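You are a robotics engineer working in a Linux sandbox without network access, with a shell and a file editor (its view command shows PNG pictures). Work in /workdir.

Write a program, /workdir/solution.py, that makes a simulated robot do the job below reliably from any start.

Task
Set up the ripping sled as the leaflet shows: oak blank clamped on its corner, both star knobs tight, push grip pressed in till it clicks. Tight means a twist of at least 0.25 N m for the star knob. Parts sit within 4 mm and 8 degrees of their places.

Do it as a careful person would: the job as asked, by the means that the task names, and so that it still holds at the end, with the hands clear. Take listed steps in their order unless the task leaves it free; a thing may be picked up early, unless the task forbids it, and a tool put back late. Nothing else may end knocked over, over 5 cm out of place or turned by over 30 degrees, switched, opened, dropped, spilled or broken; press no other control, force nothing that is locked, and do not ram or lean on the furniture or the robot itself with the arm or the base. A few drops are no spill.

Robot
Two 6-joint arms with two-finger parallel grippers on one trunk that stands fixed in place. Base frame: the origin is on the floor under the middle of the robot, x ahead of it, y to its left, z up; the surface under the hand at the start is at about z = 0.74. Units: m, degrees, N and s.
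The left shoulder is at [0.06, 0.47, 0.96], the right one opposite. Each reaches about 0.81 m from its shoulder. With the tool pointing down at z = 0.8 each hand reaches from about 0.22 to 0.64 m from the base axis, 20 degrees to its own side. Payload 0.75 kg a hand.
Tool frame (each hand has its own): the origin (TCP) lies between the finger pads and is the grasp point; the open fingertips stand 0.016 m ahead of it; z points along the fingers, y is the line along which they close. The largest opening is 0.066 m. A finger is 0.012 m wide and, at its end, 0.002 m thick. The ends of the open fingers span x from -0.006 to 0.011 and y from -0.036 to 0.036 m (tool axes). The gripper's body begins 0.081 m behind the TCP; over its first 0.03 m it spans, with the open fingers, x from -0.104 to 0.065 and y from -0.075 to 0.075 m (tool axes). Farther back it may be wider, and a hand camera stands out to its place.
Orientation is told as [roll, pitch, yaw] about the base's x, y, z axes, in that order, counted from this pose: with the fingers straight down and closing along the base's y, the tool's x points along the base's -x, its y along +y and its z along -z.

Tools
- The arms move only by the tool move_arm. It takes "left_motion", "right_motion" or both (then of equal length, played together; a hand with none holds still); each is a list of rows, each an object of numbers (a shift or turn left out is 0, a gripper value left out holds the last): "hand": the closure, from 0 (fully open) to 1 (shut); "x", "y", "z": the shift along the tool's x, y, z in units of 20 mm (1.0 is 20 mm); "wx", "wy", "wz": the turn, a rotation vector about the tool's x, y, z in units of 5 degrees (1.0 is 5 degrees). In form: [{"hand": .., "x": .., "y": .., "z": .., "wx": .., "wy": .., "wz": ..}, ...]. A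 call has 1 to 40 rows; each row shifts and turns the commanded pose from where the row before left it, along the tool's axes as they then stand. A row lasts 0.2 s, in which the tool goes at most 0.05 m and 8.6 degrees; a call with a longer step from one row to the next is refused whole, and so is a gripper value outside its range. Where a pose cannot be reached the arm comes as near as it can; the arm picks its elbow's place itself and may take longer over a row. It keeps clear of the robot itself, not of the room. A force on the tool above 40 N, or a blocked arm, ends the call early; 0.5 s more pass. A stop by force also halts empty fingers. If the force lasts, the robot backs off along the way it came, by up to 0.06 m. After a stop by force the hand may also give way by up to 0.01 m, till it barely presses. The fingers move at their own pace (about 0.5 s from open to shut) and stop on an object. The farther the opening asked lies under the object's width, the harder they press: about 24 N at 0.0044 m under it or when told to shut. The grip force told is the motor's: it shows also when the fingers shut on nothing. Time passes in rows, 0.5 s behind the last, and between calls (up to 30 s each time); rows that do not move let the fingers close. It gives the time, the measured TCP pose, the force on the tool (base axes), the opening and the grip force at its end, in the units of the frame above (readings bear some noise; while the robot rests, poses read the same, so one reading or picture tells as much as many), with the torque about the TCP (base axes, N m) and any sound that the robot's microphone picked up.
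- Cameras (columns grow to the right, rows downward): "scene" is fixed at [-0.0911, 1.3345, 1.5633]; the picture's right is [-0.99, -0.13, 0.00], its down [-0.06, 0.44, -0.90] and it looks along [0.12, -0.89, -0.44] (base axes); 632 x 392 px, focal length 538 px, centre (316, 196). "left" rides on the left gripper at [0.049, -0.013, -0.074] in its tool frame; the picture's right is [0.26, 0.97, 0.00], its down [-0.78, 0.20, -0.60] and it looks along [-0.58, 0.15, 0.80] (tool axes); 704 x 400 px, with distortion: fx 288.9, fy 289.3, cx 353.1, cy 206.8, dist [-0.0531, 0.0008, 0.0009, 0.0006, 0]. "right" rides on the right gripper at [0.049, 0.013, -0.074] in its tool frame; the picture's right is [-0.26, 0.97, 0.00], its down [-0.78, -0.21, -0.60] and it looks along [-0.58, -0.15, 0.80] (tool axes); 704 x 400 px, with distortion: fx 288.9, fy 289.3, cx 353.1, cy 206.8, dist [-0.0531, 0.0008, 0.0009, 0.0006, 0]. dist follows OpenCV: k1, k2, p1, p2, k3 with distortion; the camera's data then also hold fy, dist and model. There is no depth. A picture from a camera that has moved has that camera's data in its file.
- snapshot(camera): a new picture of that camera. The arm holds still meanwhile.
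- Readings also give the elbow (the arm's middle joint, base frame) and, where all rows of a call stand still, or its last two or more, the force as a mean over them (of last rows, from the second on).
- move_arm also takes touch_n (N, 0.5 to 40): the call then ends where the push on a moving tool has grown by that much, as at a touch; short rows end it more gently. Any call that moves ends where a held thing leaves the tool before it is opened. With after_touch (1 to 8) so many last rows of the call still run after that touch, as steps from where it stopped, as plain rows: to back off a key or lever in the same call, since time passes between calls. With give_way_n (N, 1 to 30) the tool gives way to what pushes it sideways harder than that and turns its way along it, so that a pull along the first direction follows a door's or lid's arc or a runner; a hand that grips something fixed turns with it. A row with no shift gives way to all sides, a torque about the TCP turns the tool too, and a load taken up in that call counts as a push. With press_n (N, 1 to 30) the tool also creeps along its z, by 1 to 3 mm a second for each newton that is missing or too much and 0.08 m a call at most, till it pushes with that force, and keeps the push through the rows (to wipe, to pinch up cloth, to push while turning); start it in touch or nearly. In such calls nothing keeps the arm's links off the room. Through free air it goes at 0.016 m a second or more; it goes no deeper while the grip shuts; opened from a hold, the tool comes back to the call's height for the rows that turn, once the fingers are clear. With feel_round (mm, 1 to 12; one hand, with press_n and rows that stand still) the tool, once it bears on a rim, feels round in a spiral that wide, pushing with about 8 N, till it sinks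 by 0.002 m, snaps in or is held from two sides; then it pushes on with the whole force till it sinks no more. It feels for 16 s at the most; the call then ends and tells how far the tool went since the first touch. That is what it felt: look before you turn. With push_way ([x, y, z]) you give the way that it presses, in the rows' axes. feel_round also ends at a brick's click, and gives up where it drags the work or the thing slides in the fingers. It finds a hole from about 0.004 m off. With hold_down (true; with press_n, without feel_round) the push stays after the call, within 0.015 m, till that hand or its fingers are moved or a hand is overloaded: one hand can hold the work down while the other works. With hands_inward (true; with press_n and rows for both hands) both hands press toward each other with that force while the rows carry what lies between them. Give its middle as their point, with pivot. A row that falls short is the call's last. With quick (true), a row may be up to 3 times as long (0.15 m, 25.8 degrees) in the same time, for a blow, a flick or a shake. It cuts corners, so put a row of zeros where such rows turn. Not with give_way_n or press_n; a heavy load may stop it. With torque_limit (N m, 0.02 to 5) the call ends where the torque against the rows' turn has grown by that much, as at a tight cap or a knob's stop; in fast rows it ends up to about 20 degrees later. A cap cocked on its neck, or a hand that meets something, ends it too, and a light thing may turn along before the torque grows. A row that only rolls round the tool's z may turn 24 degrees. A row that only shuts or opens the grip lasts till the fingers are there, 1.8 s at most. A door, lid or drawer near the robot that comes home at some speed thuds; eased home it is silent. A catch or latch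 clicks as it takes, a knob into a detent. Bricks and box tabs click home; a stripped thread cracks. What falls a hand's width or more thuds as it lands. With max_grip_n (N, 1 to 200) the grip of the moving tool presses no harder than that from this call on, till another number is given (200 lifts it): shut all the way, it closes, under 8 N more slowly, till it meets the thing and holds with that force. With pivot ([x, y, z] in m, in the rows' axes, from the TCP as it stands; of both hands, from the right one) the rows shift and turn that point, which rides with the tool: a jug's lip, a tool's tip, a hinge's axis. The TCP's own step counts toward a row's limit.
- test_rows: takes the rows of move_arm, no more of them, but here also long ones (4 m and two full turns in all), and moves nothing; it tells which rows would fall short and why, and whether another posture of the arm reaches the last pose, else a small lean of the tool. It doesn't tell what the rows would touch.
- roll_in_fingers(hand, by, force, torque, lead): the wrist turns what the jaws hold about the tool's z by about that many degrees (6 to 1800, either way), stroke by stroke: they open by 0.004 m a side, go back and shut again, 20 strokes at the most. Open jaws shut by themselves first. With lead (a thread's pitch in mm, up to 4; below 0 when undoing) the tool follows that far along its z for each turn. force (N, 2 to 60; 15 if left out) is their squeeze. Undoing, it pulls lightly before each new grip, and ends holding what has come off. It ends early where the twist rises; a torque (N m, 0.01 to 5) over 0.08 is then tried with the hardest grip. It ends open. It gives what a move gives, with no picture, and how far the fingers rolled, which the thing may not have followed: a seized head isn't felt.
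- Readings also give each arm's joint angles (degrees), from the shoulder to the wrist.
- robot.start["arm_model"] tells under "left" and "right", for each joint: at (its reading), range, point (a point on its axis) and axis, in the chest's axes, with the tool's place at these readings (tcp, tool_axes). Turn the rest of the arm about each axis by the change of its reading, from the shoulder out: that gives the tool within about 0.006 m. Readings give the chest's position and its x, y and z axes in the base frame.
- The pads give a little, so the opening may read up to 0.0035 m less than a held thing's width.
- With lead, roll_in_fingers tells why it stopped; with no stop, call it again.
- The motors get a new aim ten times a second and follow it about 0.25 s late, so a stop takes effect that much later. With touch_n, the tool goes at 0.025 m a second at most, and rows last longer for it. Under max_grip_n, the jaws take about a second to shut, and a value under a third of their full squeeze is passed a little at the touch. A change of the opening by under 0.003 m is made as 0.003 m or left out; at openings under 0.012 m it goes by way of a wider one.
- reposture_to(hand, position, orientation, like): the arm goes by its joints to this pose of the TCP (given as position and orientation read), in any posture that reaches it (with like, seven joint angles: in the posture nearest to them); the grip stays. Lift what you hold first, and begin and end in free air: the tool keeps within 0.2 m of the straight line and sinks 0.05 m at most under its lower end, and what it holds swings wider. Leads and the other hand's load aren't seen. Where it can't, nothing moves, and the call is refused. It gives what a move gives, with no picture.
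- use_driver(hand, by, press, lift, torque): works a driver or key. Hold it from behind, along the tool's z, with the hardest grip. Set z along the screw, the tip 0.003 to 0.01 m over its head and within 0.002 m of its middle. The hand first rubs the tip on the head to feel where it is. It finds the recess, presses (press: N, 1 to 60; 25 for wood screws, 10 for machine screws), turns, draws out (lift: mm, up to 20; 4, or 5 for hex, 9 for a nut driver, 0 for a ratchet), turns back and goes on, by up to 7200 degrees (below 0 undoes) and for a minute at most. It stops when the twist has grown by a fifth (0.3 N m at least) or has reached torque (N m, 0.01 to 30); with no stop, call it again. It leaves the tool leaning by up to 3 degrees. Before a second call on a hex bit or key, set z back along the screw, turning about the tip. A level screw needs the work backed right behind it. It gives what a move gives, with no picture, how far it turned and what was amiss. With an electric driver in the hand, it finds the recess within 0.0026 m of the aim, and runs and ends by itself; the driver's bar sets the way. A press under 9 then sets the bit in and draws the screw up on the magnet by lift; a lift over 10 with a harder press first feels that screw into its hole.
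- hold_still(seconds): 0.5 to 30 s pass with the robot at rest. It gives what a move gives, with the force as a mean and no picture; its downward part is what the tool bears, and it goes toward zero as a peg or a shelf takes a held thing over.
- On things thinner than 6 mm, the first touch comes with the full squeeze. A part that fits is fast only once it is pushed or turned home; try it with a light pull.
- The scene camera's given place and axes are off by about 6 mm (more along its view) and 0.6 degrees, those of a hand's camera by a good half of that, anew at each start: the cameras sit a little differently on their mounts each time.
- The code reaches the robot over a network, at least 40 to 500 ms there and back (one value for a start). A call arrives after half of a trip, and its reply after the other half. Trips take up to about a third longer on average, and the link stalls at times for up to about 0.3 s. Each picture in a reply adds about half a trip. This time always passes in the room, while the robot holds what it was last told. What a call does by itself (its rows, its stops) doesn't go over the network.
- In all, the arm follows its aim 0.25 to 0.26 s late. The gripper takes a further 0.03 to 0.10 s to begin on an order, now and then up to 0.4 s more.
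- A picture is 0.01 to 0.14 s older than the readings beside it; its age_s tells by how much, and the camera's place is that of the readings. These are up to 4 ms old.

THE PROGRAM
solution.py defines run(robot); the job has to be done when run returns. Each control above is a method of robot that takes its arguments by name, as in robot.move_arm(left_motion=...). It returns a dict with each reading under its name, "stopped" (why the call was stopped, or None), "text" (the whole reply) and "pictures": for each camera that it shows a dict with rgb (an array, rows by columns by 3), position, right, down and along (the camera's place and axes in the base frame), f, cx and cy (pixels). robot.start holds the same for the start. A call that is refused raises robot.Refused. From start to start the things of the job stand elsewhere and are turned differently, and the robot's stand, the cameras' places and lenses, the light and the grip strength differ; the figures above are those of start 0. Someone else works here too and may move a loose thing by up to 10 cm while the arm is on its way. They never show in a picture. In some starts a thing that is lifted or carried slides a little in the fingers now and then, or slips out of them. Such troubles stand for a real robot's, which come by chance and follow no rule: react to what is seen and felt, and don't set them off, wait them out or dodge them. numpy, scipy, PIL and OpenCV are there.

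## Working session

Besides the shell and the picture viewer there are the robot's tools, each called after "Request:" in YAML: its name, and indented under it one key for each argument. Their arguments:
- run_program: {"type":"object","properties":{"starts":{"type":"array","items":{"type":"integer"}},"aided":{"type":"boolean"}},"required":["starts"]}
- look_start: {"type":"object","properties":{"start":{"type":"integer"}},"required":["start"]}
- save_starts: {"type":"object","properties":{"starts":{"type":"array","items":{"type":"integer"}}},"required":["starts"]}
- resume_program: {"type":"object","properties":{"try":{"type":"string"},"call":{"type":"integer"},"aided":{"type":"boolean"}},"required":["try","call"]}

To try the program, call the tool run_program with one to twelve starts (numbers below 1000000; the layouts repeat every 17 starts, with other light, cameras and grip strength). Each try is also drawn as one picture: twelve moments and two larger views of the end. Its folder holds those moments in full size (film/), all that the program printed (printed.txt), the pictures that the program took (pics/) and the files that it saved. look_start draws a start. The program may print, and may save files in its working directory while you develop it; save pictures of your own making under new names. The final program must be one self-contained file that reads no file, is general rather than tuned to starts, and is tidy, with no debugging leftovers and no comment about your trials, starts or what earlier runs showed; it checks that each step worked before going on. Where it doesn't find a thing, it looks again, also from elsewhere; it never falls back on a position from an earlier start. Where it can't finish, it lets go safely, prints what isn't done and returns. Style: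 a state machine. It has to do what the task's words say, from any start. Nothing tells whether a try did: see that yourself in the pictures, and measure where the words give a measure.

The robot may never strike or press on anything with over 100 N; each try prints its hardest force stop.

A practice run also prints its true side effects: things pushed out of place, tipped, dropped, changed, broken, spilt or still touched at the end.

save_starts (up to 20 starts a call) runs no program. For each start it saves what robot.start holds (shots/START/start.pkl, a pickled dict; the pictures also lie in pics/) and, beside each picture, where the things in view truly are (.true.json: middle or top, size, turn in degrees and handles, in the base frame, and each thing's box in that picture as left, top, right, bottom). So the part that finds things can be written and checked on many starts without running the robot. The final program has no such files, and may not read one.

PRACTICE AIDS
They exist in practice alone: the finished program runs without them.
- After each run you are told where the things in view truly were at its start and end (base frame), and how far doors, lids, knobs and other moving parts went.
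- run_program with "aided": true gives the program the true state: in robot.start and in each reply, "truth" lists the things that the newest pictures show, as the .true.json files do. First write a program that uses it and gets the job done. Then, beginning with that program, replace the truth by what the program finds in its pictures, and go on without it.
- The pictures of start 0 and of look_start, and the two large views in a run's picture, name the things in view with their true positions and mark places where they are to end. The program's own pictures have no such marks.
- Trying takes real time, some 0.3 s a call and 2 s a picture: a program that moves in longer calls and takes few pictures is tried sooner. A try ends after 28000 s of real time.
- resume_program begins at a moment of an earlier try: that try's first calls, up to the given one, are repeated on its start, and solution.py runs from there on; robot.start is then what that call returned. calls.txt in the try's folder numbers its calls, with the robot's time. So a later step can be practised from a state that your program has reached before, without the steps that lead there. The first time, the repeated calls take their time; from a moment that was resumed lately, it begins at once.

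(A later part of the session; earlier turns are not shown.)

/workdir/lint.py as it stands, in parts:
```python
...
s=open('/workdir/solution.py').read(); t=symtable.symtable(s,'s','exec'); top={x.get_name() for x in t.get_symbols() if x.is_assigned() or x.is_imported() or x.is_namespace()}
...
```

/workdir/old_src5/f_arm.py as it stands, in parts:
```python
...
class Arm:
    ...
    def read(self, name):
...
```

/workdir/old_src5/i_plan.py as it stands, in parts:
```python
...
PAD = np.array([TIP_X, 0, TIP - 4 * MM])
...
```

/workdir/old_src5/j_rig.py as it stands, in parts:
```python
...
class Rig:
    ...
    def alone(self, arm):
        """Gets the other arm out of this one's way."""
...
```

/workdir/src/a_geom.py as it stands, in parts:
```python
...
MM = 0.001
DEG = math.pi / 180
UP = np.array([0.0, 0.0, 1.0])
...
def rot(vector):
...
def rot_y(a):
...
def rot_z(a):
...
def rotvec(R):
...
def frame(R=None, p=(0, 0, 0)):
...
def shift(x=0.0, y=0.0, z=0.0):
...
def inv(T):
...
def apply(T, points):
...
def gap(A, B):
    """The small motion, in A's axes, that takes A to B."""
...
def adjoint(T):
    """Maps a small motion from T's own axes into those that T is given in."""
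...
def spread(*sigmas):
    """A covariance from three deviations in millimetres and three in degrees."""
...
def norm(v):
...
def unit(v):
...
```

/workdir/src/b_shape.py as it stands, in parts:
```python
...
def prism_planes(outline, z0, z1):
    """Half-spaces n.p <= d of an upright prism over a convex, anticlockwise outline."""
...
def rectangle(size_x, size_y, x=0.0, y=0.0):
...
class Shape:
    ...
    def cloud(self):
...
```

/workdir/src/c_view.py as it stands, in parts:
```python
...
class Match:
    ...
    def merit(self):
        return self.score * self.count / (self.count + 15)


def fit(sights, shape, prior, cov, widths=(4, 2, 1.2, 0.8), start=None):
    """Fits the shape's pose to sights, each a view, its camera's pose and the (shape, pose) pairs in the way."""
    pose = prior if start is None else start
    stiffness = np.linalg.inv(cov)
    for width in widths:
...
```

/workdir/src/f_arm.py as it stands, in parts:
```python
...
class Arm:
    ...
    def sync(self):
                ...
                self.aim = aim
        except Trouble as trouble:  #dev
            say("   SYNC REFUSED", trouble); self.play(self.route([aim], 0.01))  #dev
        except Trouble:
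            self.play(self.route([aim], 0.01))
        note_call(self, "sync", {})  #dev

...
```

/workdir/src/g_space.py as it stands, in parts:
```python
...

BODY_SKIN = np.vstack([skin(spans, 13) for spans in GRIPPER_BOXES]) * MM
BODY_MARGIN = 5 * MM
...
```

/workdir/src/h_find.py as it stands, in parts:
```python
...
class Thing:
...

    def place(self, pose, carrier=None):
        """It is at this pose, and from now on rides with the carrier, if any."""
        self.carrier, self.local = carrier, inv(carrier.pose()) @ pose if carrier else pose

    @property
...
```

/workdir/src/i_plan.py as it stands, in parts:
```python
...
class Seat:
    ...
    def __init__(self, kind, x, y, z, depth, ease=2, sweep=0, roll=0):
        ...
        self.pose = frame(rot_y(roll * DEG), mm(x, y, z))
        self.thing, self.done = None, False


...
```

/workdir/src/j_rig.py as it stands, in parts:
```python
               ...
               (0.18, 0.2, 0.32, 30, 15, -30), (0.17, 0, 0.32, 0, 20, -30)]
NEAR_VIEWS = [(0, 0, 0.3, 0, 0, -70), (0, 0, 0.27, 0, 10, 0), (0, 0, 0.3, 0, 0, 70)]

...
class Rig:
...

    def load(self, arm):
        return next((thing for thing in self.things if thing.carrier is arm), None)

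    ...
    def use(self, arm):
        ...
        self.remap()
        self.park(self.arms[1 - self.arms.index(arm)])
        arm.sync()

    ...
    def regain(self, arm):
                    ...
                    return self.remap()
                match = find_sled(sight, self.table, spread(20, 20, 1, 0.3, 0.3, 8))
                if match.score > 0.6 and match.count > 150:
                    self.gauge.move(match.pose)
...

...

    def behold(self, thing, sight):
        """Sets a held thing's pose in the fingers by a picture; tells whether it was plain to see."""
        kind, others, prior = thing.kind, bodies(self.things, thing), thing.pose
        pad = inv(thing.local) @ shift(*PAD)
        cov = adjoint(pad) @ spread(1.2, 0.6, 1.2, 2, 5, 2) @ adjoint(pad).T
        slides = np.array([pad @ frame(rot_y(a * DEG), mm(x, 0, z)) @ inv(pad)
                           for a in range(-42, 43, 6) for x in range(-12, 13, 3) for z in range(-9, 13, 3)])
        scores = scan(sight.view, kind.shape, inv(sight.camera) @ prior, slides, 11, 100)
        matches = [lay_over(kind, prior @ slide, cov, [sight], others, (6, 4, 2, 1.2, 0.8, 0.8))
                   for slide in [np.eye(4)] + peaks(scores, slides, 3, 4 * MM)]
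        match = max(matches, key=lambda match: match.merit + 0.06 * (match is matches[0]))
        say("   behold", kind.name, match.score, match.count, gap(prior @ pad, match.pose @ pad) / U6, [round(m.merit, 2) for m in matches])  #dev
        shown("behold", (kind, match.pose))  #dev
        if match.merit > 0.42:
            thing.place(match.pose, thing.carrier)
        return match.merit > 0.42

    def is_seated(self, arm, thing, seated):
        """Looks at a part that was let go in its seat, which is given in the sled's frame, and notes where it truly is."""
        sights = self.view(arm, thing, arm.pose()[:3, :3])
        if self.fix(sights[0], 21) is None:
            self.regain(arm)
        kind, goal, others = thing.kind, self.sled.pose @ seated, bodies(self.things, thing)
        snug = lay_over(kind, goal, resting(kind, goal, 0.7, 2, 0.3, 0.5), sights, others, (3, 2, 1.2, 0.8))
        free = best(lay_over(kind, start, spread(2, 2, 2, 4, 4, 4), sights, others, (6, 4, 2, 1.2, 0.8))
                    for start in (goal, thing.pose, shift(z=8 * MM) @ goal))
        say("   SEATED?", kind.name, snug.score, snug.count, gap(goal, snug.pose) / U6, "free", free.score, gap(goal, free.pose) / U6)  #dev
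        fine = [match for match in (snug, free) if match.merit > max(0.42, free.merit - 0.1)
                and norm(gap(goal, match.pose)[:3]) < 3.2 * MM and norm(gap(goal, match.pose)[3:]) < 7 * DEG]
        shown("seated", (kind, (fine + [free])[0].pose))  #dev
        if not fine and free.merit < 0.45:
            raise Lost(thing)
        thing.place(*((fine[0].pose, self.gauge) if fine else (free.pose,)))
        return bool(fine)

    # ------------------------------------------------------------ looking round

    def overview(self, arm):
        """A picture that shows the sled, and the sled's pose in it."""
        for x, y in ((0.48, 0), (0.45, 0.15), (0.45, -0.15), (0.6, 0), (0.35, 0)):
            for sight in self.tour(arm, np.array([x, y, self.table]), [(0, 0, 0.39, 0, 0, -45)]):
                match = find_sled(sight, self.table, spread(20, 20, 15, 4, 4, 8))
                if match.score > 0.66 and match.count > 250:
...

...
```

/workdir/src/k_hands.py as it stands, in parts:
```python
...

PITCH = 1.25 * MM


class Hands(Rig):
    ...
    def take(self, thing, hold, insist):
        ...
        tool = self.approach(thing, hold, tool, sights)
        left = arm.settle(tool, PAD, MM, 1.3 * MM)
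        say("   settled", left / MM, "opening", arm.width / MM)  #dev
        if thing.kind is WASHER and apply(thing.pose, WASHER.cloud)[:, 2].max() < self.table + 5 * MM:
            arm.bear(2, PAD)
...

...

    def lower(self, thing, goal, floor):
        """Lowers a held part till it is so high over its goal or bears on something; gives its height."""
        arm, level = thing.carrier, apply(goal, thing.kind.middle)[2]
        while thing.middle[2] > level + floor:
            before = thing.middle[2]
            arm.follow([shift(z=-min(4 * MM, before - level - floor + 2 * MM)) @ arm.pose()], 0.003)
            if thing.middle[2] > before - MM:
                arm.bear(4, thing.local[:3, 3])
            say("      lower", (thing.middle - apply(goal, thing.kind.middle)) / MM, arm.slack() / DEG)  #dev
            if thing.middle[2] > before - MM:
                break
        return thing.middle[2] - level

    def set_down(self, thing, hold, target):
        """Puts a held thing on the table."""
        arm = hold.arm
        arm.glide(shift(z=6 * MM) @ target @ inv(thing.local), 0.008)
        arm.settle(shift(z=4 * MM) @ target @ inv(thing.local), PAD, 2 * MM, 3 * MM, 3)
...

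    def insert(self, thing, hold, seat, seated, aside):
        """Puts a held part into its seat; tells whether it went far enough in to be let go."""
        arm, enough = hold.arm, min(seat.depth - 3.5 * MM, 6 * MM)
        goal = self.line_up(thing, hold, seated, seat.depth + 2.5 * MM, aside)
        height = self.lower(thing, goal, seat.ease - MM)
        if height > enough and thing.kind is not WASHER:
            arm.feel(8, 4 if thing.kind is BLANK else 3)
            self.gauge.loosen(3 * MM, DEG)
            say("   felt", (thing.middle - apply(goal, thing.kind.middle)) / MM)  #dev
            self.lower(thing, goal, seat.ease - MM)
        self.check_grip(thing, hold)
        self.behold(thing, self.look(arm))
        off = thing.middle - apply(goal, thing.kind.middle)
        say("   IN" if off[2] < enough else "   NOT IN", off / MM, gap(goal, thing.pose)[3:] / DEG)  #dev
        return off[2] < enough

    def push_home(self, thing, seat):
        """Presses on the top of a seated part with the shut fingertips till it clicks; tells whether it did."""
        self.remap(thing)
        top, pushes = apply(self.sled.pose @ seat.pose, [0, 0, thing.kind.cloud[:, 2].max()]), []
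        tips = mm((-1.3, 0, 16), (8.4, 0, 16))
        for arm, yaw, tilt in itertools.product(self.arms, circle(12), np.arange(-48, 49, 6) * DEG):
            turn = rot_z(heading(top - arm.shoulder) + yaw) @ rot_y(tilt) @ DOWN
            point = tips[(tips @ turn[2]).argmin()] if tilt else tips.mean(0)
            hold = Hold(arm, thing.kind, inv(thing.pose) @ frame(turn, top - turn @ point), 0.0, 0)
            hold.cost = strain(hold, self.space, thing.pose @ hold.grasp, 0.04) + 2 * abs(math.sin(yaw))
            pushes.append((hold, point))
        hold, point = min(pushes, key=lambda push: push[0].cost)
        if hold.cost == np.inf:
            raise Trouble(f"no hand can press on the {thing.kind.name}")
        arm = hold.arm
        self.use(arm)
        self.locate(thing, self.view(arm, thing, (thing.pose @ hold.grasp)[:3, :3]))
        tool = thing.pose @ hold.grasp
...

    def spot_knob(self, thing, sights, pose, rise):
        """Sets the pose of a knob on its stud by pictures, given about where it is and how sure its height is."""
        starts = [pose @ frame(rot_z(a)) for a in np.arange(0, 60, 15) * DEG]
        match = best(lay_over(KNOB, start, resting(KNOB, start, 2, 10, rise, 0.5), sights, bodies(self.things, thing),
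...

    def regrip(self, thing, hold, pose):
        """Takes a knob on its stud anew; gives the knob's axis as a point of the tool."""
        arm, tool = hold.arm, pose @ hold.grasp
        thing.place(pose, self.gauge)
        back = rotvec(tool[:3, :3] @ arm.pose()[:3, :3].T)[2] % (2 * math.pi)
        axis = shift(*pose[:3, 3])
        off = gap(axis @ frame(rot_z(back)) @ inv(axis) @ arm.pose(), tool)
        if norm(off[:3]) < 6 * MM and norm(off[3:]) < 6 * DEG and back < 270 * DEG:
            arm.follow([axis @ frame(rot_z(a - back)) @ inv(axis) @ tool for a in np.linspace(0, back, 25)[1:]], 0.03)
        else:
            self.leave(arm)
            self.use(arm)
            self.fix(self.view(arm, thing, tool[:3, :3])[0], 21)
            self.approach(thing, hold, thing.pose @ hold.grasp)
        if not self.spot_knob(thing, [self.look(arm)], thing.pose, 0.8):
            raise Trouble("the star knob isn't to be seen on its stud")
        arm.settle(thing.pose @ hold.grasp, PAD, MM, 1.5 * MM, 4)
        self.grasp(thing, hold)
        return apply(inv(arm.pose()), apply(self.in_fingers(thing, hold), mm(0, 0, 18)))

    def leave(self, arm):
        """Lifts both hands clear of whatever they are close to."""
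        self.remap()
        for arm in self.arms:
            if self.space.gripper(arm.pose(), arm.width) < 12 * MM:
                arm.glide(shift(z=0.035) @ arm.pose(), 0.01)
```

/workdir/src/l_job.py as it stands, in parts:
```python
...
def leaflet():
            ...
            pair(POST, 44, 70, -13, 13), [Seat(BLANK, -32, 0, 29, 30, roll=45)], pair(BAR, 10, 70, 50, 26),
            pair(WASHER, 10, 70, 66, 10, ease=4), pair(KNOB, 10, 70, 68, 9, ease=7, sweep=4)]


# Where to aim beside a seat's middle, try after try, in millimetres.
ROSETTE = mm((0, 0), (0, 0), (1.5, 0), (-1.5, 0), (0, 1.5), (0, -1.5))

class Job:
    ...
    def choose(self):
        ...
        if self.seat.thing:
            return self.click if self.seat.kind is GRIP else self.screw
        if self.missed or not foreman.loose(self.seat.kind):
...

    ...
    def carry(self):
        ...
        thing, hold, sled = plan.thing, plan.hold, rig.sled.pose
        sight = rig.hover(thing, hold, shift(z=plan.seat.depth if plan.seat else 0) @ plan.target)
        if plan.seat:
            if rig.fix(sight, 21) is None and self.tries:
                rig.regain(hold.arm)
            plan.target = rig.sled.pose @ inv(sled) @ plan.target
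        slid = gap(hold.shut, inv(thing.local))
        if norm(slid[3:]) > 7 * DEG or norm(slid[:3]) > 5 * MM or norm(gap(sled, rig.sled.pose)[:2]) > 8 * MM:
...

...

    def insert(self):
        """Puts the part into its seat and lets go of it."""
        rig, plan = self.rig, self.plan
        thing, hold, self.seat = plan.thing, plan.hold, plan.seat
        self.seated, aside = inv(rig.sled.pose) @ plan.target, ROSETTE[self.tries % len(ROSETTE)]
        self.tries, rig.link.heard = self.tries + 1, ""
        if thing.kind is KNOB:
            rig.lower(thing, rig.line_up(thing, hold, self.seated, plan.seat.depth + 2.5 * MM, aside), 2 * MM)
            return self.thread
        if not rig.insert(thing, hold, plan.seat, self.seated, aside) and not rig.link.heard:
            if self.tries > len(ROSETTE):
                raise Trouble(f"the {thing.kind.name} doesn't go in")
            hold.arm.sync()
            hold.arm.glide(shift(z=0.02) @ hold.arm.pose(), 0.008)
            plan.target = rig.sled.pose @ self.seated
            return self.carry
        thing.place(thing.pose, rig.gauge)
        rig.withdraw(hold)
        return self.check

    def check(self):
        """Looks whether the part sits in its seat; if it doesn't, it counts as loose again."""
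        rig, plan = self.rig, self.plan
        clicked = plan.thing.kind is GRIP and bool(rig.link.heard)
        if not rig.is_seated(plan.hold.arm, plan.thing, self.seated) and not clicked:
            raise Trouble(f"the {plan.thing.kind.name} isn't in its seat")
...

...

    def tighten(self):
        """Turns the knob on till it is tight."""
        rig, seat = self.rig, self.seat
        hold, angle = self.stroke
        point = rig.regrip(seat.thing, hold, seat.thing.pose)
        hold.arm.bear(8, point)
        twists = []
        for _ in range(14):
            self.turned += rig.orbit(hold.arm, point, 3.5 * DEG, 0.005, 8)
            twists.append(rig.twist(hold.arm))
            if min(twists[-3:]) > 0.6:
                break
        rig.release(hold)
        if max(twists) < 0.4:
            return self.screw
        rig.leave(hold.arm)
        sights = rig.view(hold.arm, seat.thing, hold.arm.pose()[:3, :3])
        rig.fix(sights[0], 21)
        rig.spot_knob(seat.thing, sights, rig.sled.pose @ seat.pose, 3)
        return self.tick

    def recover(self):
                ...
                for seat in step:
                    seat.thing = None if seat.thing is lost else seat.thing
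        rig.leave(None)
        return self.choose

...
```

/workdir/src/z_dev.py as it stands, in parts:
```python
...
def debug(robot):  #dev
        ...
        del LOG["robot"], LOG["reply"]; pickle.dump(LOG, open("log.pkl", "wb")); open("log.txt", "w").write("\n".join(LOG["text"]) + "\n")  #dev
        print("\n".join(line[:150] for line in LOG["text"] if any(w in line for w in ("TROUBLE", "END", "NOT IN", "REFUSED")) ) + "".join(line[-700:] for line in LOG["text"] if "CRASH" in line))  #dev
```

```bash
cd /workdir; cat > ed.py <<'E'
def sub(path, old, new, count=1):
    p='/workdir/src/'+path; s=open(p).read()
    assert s.count(old)>=1, ('missing', path, old[:70])
    assert count!=1 or s.count(old)==1, ('twice', path, old[:70])
    open(p,'w').write(s.replace(old,new))
def method(path, name, new, indent='    '):
    """replaces a whole def"""
    import re
    p='/workdir/src/'+path; s=open(p).read()
    m=re.search(r'^'+indent+r'def '+name+r'\(.*?(?=\n+'+(indent+r'(def |# ---|@)|\n\n\n\S|' if indent else r'(def |class |# ---|@|[A-Z_]+ = )|')+r'\n*\Z)',s,re.S|re.M)
    assert m,('no def',name)
    open(p,'w').write(s[:m.start()]+new.strip('\n')+s[m.end():] if new else s[:m.start()].rstrip('\n')+s[m.end():])
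E
python - <<'E'
from ed import *
method('f_arm.py','settle','''
    def step(self, change):
        """Moves the joints by a little; those that aren't to move keep their slack."""
        slack = self.take_up(np.clip(self.slack(), -2.5 * FRICTION, 2.5 * FRICTION), change)
        self.play(self.route([self.q - self.sag(self.q) + slack + change], 0.02))

    def settle(self, goal, point, across, height, tries=7, short=0.0):
        """Edges a point of the tool toward where it is at the goal, to within so much.

        With short, it stays so far above the goal, on the line along which the shoulder alone would lower it.
        """
        down = self.jacobian(point, self.q)[1] if short else UP

        def miss(q):
            pose = self.pose(q)
            left = apply(goal, point) - apply(pose, point)
            return np.r_[left[:2] - down[:2] / down[2] * left[2], left[2] + short, rotvec(goal[:3, :3] @ pose[:3, :3].T)]

        weights = 1 / np.r_[mm(0.3, 0.3, 0.3 * height / across), np.radians([0.8, 0.8, 0.5])]
        for _ in range(tries):
            left = miss(self.q)
            if norm(left[:2]) < across and abs(left[2]) < height and norm(left[3:]) < 1.5 * DEG:
                break
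            rate = np.array([left - miss(self.q + 1e-4 * joint) for joint in np.eye(6)]).T / 1e-4
            freedom = np.radians([0.25, 0.1 if abs(left[2]) < 5 * MM else 1, 0.4, 1.5, 1.5, 2])
            self.step(np.linalg.lstsq(np.vstack([rate * weights[:, None], np.diag(1 / freedom)]),
                                      np.r_[left * weights, np.zeros(6)], rcond=None)[0].clip(-2 * DEG, 2 * DEG))
        say("   settled", miss(self.q) / U6, _)  #dev

    def drop(self, metres):
        """Lowers the hand by the shoulder alone."""
        self.step(np.eye(6)[1] * metres / -self.jacobian(PAD, self.q)[1, 2])

    def is_held(self, point):
        """Whether something keeps a point of the tool from swinging aside."""
        middle, places = self.q - self.sag(self.q), []
        for swing in np.radians([1.4, -1.4, 0]):
            self.play(self.route([middle + np.eye(6)[0] * swing], 0.008))
            places.append(apply(self.pose(), point))
        say("   tug", (places[0] - places[2]) / MM, (places[1] - places[2]) / MM)  #dev
        return norm(places[0] - places[1]) < 2.5 * MM
''')
sub('f_arm.py','''        except Trouble as trouble:  #dev
            say("   SYNC REFUSED", trouble); self.play(self.route([aim], 0.01))  #dev
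        except Trouble:
''','''        except Trouble:
            say("   SYNC REFUSED")  #dev
''')
sub('g_space.py','''BODY_SKIN = np''','''def gripper_shape():
    """The gripper and its nearly shut fingers, with room to spare."""
    shape = Shape(20 * MM)
    for x, y, z in np.array(GRIPPER_BOXES + [((-25, 28), (-40, 40), (-81, -20)), ((-5, 10), (-18, 18), (-20, 6))]) * MM:
        outline = rectangle(np.ptp(x) + 0.02, np.ptp(y) + 0.02, x.mean(), y.mean())
        shape.cage(outline, z[0] - 0.01, z[1] + 0.01)
        shape.solid(prism_planes(outline, z[0] - 0.01, z[1] + 0.01))
    return shape


GRIPPER = gripper_shape()
BODY_SKIN = np''')
sub('h_find.py','''    def place(self, pose, carrier=None):
        """It is at this pose, and from now on rides with the carrier, if any."""
        self.carrier, self.local = carrier, inv(carrier.pose()) @ pose if carrier else pose
''','''    def place(self, pose, carrier=None, snug=False):
        """It is at this pose, and from now on rides with the carrier, if any; a snug one can't move on it."""
        self.carrier, self.local, self.snug = carrier, inv(carrier.pose()) @ pose if carrier else pose, snug
''')
sub('c_view.py','''        return self.score * self.count / (self.count + 15)
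''','''        return self.score * self.count / (self.count + 15)

    @property
    def evidence(self):
        """How many more of its points lie on edges than would by chance."""
        return self.count * (self.score - 0.35)
''')
method('j_rig.py','lock','''
    def assembly(self):
        """The sled and the parts that sit snugly in it, as one shape."""
        shape = Shape()
        shape.join(SLED.shape, np.eye(4), 1)
        for thing in self.things:
            if thing.snug:
                shape.join(thing.kind.shape, thing.local, 3)
        return shape

    def lock(self, sight, reach):
        """The sled's match in a picture, within so many millimetres of its place; None if it isn't plain to see."""
        cov, shape, pose = 4 * self.gauge.doubt(sight), self.assembly(), self.sled.pose
        others = bodies([thing for thing in self.things if not thing.snug], self.sled)
        others.append((GRIPPER, self.other(sight.arm).pose()))
        match = fit([(sight.view, sight.camera, others)], shape, pose, cov, (5, 3, 2, 1.2, 0.8, 0.8))
        if reach and match.count > 20 and (match.score < 0.64 or cov[3, 3] > DEG ** 2):
            wide = roam(sight, shape, pose, cov + spread(5, 5, 0, 0, 0, 3), others, reach)
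            say("   roamed", match.score, "->", wide.score, wide.count, gap(pose, wide.pose) / U6)  #dev
            match = wide if wide.merit > max(match.merit + 0.04, 0.56) and wide.count > 80 else match
        say("   sled", match.score, match.count, gap(pose, match.pose) / U6)  #dev
        return match if match.merit > 0.54 else None
''')
sub('j_rig.py','''    def load(self, arm):''','''    def other(self, arm):
        return self.arms[1 - self.arms.index(arm)]

    def load(self, arm):''')
sub('j_rig.py','self.park(self.arms[1 - self.arms.index(arm)])','self.park(self.other(arm))')
sub('j_rig.py','find_sled(sight, self.table, spread(20, 20, 1, 0.3, 0.3, 8))\n                if match.score > 0.6 and','find_sled(sight, self.assembly(), self.table, spread(20, 20, 1, 0.3, 0.3, 8))\n                if match.score > 0.58 and')
sub('j_rig.py','find_sled(sight, self.table, spread(20, 20, 15','find_sled(sight, SLED.shape, self.table, spread(20, 20, 15')
method('j_rig.py','behold','''
    def behold(self, thing, sight):
        """Sets a held thing's pose in the fingers by a picture."""
        kind, others, prior = thing.kind, bodies(self.things, thing), thing.pose
        pad = inv(thing.local) @ shift(*PAD)
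        cov = adjoint(pad) @ spread(1.2, 0.6, 1.2, 2, 5, 2) @ adjoint(pad).T
        slides = np.array([pad @ frame(rot_y(a * DEG), mm(x, 0, z)) @ inv(pad)
                           for a in range(-36, 37, 6) for x in range(-12, 13, 3) for z in range(-9, 13, 3)])
        scores = scan(sight.view, kind.shape, inv(sight.camera) @ prior, slides, 11, 100)
        stayed, *slid = [lay_over(kind, prior @ slide, cov, [sight], others, (6, 4, 2, 1.2, 0.8, 0.8))
                         for slide in [np.eye(4)] + peaks(scores, slides, 3, 4 * MM)]
        match = best([stayed] + [match for match in slid if match.score > max(stayed.score + 0.1, 0.58)
                                 and match.evidence > stayed.evidence + 10])
        say("   behold" if match is stayed else "   SLID", kind.name, match.score, match.count, gap(prior @ pad, match.pose @ pad) / U6, [round(m.score, 2) for m in [stayed] + slid])  #dev
        shown("behold", (kind, match.pose))  #dev
        if match.merit > 0.42:
            thing.place(match.pose, thing.carrier)

    def witness(self, thing, goal):
        """Sets a long held thing's pose by the other hand's picture of its end and the sled, which it hides from its own."""
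        holder, arm, reach = thing.carrier, self.other(thing.carrier), thing.kind.cloud[:, 1].max()
        end = min(apply(goal, [(0, reach, 0), (0, -reach, 0)]), key=lambda point: norm(point - arm.shoulder))
        hand = [(GRIPPER, holder.pose())]
        self.space = self.chart(extra=hand + [(thing.kind.shape, thing.pose)])
        arm.sync()
        for sight in self.tour(arm, end, [(0, 0, 0.18, 0, 0, -45)]):
            sled = self.fix(sight, 21)
            if sled is None:
                self.regain(arm)
                break
            match = best(lay_over(thing.kind, thing.pose @ shift(y=y), spread(2, 3, 2, 1.5, 2, 1.5), [sight],
                                  bodies(self.things, thing) + hand, (6, 4, 2, 1.2, 0.8, 0.8)) for y in mm(0, -5, 5, -10, 10))
            say("   witness", match.score, match.count, gap(thing.pose, match.pose) / U6, "z", (match.pose - thing.pose)[:3, 3] / MM)  #dev
            shown("witness", (thing.kind, match.pose))  #dev
            if match.merit > 0.5:
                thing.place(self.sled.pose @ inv(sled) @ match.pose, holder)
        self.remap()

    def observe(self, thing, seated):
        """Looks at a held part and its seat, which is given in the sled's frame; gives the seat as the hand will find it."""
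        sight, sled = self.look(thing.carrier), None
        self.behold(thing, sight)
        if thing.kind is BLANK:
            self.witness(thing, self.sled.pose @ seated)
        else:
            sled = self.fix(sight, 9)
        return (self.sled.pose if sled is None else sled) @ seated
''')
method('j_rig.py','is_seated','''
    def is_seated(self, arm, thing, seated):
        """Looks at a part that was let go in its seat, which is given in the sled's frame, and notes where it truly is."""
        self.use(arm)
        kind, sights = thing.kind, self.view(arm, thing, arm.pose()[:3, :3])
        if self.fix(sights[0], 21) is None:
            self.regain(arm)
        for again in (False, True):
            sights = self.tour(arm, thing.middle, CLOSE_VIEWS) if again else sights
            goal, others = self.sled.pose @ seated, bodies(self.things, thing)
            snug = lay_over(kind, goal, resting(kind, goal, 0.7, 2, 0.3, 0.5), sights, others, (3, 2, 1.2, 0.8))
            free = best(lay_over(kind, start, spread(2, 2, 2, 4, 4, 4), sights, others, (6, 4, 2, 1.2, 0.8))
                        for start in (goal, thing.pose, shift(z=8 * MM) @ goal))
            say("   SEATED?", kind.name, snug.score, snug.count, gap(goal, snug.pose) / U6, "free", free.score, gap(goal, free.pose) / U6)  #dev
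            shown("seated", (kind, (snug if snug.merit > free.merit - 0.1 else free).pose))  #dev
            for match in (snug, free):
                off = gap(goal, match.pose)
                if match.merit > max(0.42, free.merit - 0.1) and norm(off[:3]) < 3.2 * MM and norm(off[3:]) < 7 * DEG:
                    thing.place(match.pose, self.gauge, kind in (VEE, STOP, GRIP, POST, BLANK))
                    return True
            if free.merit > (0.45 if again else 0.58):
                thing.place(free.pose)
                return False
        raise Lost(thing)
''')
sub('j_rig.py','''NEAR_VIEWS = [''','''CLOSE_VIEWS = [(0, 0, 0.18, 0, 15, -60), (0, 0, 0.18, 0, 15, 50)]
NEAR_VIEWS = [''')
sub('k_hands.py','''        left = arm.settle(tool, PAD, MM, 1.3 * MM)
        say("   settled", left / MM, "opening", arm.width / MM)  #dev
''','''        arm.settle(tool, PAD, MM, 1.3 * MM)
''')
method('k_hands.py','lower','''
    def lower(self, thing, goal, floor):
        """Lowers a held part, steering it gently, till it is so high over its goal or bears on something; gives its height."""
        arm, aim = thing.carrier, apply(goal, thing.kind.middle)
        while thing.middle[2] > aim[2] + floor:
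            before, askew = thing.middle, rotvec(goal[:3, :3] @ thing.pose[:3, :3].T)
            aside = unit((aim - before)[:2]) * np.clip(norm((aim - before)[:2]) - 0.7 * MM, 0, 1.2 * MM)
            turn = frame(rot(unit(askew) * np.clip(norm(askew) - 0.7 * DEG, 0, DEG)))
            down = min(4 * MM, before[2] - aim[2] - floor + 2 * MM)
            arm.follow([shift(*before + [*aside, -down]) @ turn @ shift(*-before) @ arm.pose()], 0.003)
            if thing.middle[2] > before[2] - MM:
                arm.bear(4, thing.local[:3, 3])
            say("      lower", (thing.middle - aim) / MM, gap(goal, thing.pose)[3:] / DEG, arm.slack() / DEG)  #dev
            if thing.middle[2] > before[2] - MM:
                break
        return thing.middle[2] - aim[2]
''')
method('k_hands.py','line_up','''
    def enter(self, thing, hold, seat, seated, aside):
        """Lines a held part up over its seat, which is given in the sled's frame, and starts it in; gives that in the room."""
        arm, goal, over = hold.arm, self.sled.pose @ seated, shift(*aside, seat.depth + 7 * MM)
        for _ in range(3):
            arm.glide(over @ goal @ inv(thing.local), 0.008)
            self.check_grip(thing, hold)
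            goal = self.observe(thing, seated)
            if norm(gap(over @ goal, thing.pose) / [1, 1, 2, 12, 12, 12]) < 6 * MM:
                break
        mouth = shift(*aside, seat.depth) @ goal
        arm.settle(mouth @ inv(thing.local), thing.local[:3, 3], 0.4 * MM, 1.5 * MM, 9, 3 * MM)
        arm.drop(thing.pose[2, 3] - mouth[2, 3] + 1.5 * MM)
        say("   entered", (thing.pose - mouth)[:3, 3] / MM)  #dev
        return shift(*aside) @ goal
''')
method('k_hands.py','insert','''
    def insert(self, thing, hold, seat, seated, aside):
        """Puts a held part into its seat; tells whether it went far enough in to be let go."""
        arm, enough = hold.arm, min(seat.depth - 3.5 * MM, 6 * MM)
        goal = self.enter(thing, hold, seat, seated, aside)
        if self.lower(thing, goal, seat.ease - MM) > enough and thing.kind not in (WASHER, BLANK):
            arm.feel(8, 3)
            self.gauge.loosen(3 * MM, DEG)
            say("   felt", (thing.middle - apply(goal, thing.kind.middle)) / MM)  #dev
            self.lower(thing, shift(*(thing.pose - goal)[:2, 3]) @ goal, seat.ease - MM)
        self.check_grip(thing, hold)
        goal = self.observe(thing, seated)
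        off = thing.middle - apply(goal, thing.kind.middle)
        say("   IN" if off[2] < enough else "   NOT IN", off / MM, gap(goal, thing.pose)[3:] / DEG)  #dev
        if thing.kind is BLANK and off[2] < enough:
            arm.settle(goal @ inv(thing.local), thing.local[:3, 3], 1.2 * MM, 2 * MM, 4)
        self.park(self.other(arm))
        return off[2] < enough

    def start_thread(self, thing, hold, seat, seated, aside):
        """Sets a held knob on its stud and turns it with a light push; tells whether the thread has caught it."""
        arm, point = hold.arm, apply(thing.local, mm(0, 0, 18))
        goal = self.enter(thing, hold, seat, seated, aside)
        self.lower(thing, goal, seat.depth)
        arm.bear(3, point)
        say("   bears", (thing.pose - goal)[:3, 3] / MM)  #dev
        seat.turned = self.orbit(arm, point, 60 * DEG, 0.01, 3)
        say("   threaded", (thing.pose - goal)[:3, 3] / MM)  #dev
        if arm.is_held(point):
            return True
        self.orbit(arm, point, -seat.turned - 8 * DEG, 0.01)
        return False
''')
method('k_hands.py','regrip','''
    def regrip(self, thing, hold, pose):
        """Takes a knob on its stud anew; gives the knob's axis as a point of the tool."""
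        arm, tool, axis = hold.arm, pose @ hold.grasp, shift(*pose[:3, 3])
        thing.place(pose, self.gauge)
        back = rotvec(tool[:3, :3] @ arm.pose()[:3, :3].T)[2] % (2 * math.pi)
        off = gap(axis @ frame(rot_z(back)) @ inv(axis) @ arm.pose(), tool)
        near = norm(off[:3]) < 6 * MM and norm(off[3:]) < 6 * DEG and back < 270 * DEG
        if near:
            arm.follow([axis @ frame(rot_z(a - back)) @ inv(axis) @ tool for a in np.linspace(0, back, 25)[1:]], 0.03)
        if not near or not self.spot_knob(thing, [self.look(arm)], 0.8):
            self.leave()
            self.use(arm)
            sights = self.view(arm, thing, tool[:3, :3])
            if self.fix(sights[0], 21) is None:
                self.regain(arm)
            if not (self.spot_knob(thing, sights, 0.8) or self.spot_knob(thing, self.tour(arm, thing.middle, CLOSE_VIEWS), 3)):
                raise Lost(thing)
            self.approach(thing, hold, thing.pose @ hold.grasp)
            self.spot_knob(thing, [self.look(arm)], 0.8)
        arm.settle(thing.pose @ hold.grasp, PAD, MM, 1.5 * MM, 4)
        self.grasp(thing, hold)
        return apply(inv(arm.pose()), apply(self.in_fingers(thing, hold), mm(0, 0, 18)))

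    def tighten(self, arm, point):
        """Turns a knob on by small steps, bearing down so that the sled stays; gives how far, and the twist at the end."""
        arm.bear(8, point)
        turned, twists = 0.0, [0.0]
        while len(twists) < 15 and min(twists[-2:]) < 2 * TIGHT:
            turned += self.orbit(arm, point, 3.5 * DEG, 0.005, 8)
            twists.append(self.twist(arm))
        return turned, min(twists[-2:])
''')
sub('k_hands.py','''    def spot_knob(self, thing, sights, pose, rise):
        """Sets the pose of a knob on its stud by pictures, given about where it is and how sure its height is."""
        starts = [pose @''','''    def spot_knob(self, thing, sights, rise):
        """Sets the place of a knob on its stud by pictures, given how sure its height is; tells whether it is there."""
        pose = thing.pose
        starts = [pose @''')
sub('k_hands.py','def leave(self, arm):','def leave(self):')
sub('k_hands.py','PITCH = 1.25 * MM\n','PITCH = 1.25 * MM\nTIGHT = 0.25\n')
sub('i_plan.py','''        self.thing, self.done = None, False
''','''        self.thing, self.done, self.turned, self.stroke, self.tight = None, False, 0.0, None, False
''')
sub('l_job.py','pair(KNOB, 10, 70, 68, 9, ease=7, sweep=4)','pair(KNOB, 10, 70, 67.5, 8.5, ease=7.3, sweep=4)')
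sub('l_job.py','ROSETTE = mm((0, 0), (0, 0), (1.5, 0), (-1.5, 0), (0, 1.5), (0, -1.5))','ROSETTE = mm((0, 0), (0, 0), (0, 1.3), (0, -1.3), (1.3, 0), (-1.3, 0))')
sub('l_job.py','return self.click if self.seat.kind is GRIP else self.screw','return self.click if self.seat.kind is GRIP else self.tighten if self.seat.tight else self.screw')
sub('l_job.py','''        sight = rig.hover(thing, hold, shift(z=plan.seat.depth if plan.seat else 0) @ plan.target)
        if plan.seat:
            if rig.fix(sight, 21) is None and self.tries:
                rig.regain(hold.arm)
            plan.target = rig.sled.pose @ inv(sled) @ plan.target
''','''        over = shift(z=plan.seat.depth if plan.seat else 0)
        sight = rig.hover(thing, hold, over @ plan.target)
        if plan.seat and thing.kind is not BLANK and rig.fix(sight, 21) is None:
            rig.regain(hold.arm)
            rig.hover(thing, hold, over @ rig.sled.pose @ inv(sled) @ plan.target)
        if plan.seat:
            plan.target = rig.sled.pose @ inv(sled) @ plan.target
''')
method('l_job.py','insert','''
    def insert(self):
        """Puts the part into its seat and lets go of it."""
        rig, plan = self.rig, self.plan
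        thing, hold, self.seat = plan.thing, plan.hold, plan.seat
        self.seated, aside = inv(rig.sled.pose) @ plan.target, ROSETTE[self.tries % len(ROSETTE)]
        self.tries, rig.link.heard = self.tries + 1, ""
        put_in = rig.start_thread if thing.kind is KNOB else rig.insert
        if not put_in(thing, hold, plan.seat, self.seated, aside) and not (thing.kind is GRIP and rig.link.heard):
            if self.tries > len(ROSETTE):
                raise Trouble(f"the {thing.kind.name} doesn't go in")
            hold.arm.sync()
            hold.arm.glide(shift(z=plan.seat.depth + 0.01 + (plan.target - thing.pose)[2, 3]) @ hold.arm.pose(), 0.006)
            plan.target = rig.sled.pose @ self.seated
            return self.carry
        thing.place(thing.pose, rig.gauge)
        rig.withdraw(hold)
        if thing.kind is KNOB:
            self.seat.thing = thing
            return self.screw
        return self.check
''')
method('l_job.py','thread','')
method('l_job.py','screw','''
    def take_knob(self):
        """Takes hold of the knob on its stud for a stroke; gives the hold, the stroke's angle and the knob's axis."""
        rig, seat = self.rig, self.seat
        if seat.stroke is None:
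            seat.stroke = self.foreman.planner(seat.thing).stroke(seat)
            say("STROKE", seat.stroke[0].arm.side, seat.stroke[1] / DEG, float(seat.stroke[0].cost), "tilt", math.degrees(math.acos(-seat.stroke[0].grasp[2, 2])))  #dev
        hold, angle = seat.stroke
        pose, height = rig.sled.pose @ seat.pose, max(seat.ease - PITCH * seat.turned / (2 * math.pi), 0)
        return hold, angle, rig.regrip(seat.thing, hold, frame(pose[:3, :3], [*seat.thing.pose[:2, 3], pose[2, 3] + height]))

    def screw(self):
        """Gives the knob one stroke."""
        rig, seat = self.rig, self.seat
        hold, angle, point = self.take_knob()
        hold.arm.bear(2, point)
        went = rig.orbit(hold.arm, point, angle, 0.02, 2, torque_limit=0.2)
        seat.turned += went
        say("   turned", seat.turned / DEG)  #dev
        rig.release(hold)
        if seat.turned * PITCH / (2 * math.pi) > 2 * seat.ease:
            raise Trouble("the star knob doesn't get tight")
        return self.tighten if went < angle - 4 * DEG else self.screw
''')
method('l_job.py','tighten','''
    def tighten(self):
        """Turns the knob on till it is tight. The other knob, if that was tight before, is then tried once more."""
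        rig, seat = self.rig, self.seat
        hold, _, point = self.take_knob()
        went, twist = rig.tighten(hold.arm, point)
        seat.turned += went
        say("   TWIST", twist, "after", went / DEG, "in all", seat.turned / DEG)  #dev
        rig.release(hold)
        if twist < 1.6 * TIGHT:
            return self.screw
        rig.leave()
        if seat.ease - PITCH * seat.turned / (2 * math.pi) > 3 * MM:
            raise Trouble("the star knob binds before it is down")
        for twin in self.steps[-1]:
            twin.done = twin.done and seat.tight
        seat.tight = True
        return self.tick
''')
sub('l_job.py','rig.leave(None)','rig.leave()',2)
sub('l_job.py','''                    seat.thing = None if seat.thing is lost else seat.thing
''','''                    if seat.thing is lost:
                        seat.thing, seat.done, seat.tight = None, False, False
''')
sub('z_dev.py','"TROUBLE", "END", "NOT IN", "REFUSED"','"TROUBLE", "END", "NOT IN", "REFUSED", "SLID", "TWIST"')
E
python build.py; python lint.py; sed -n '/def finish/,/print(f/p' src/l_job.py | head -5
```

```text
unused ['persistent_load', 'rebuild', 'wrap', 'persistent_id', 'os', 'rays']
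unknown attrs ['BINS', 'CELL', 'FAR', 'LAYER', 'LIFT', 'MOST_STATES', 'MOST_TROUBLES', 'SCATTER', 'X']
long lines [624]
    def finish(self):
        """Lets go of all, takes the hands away, and tells what isn't done."""
        rig = self.rig
        try:
            for arm in rig.arms:
```

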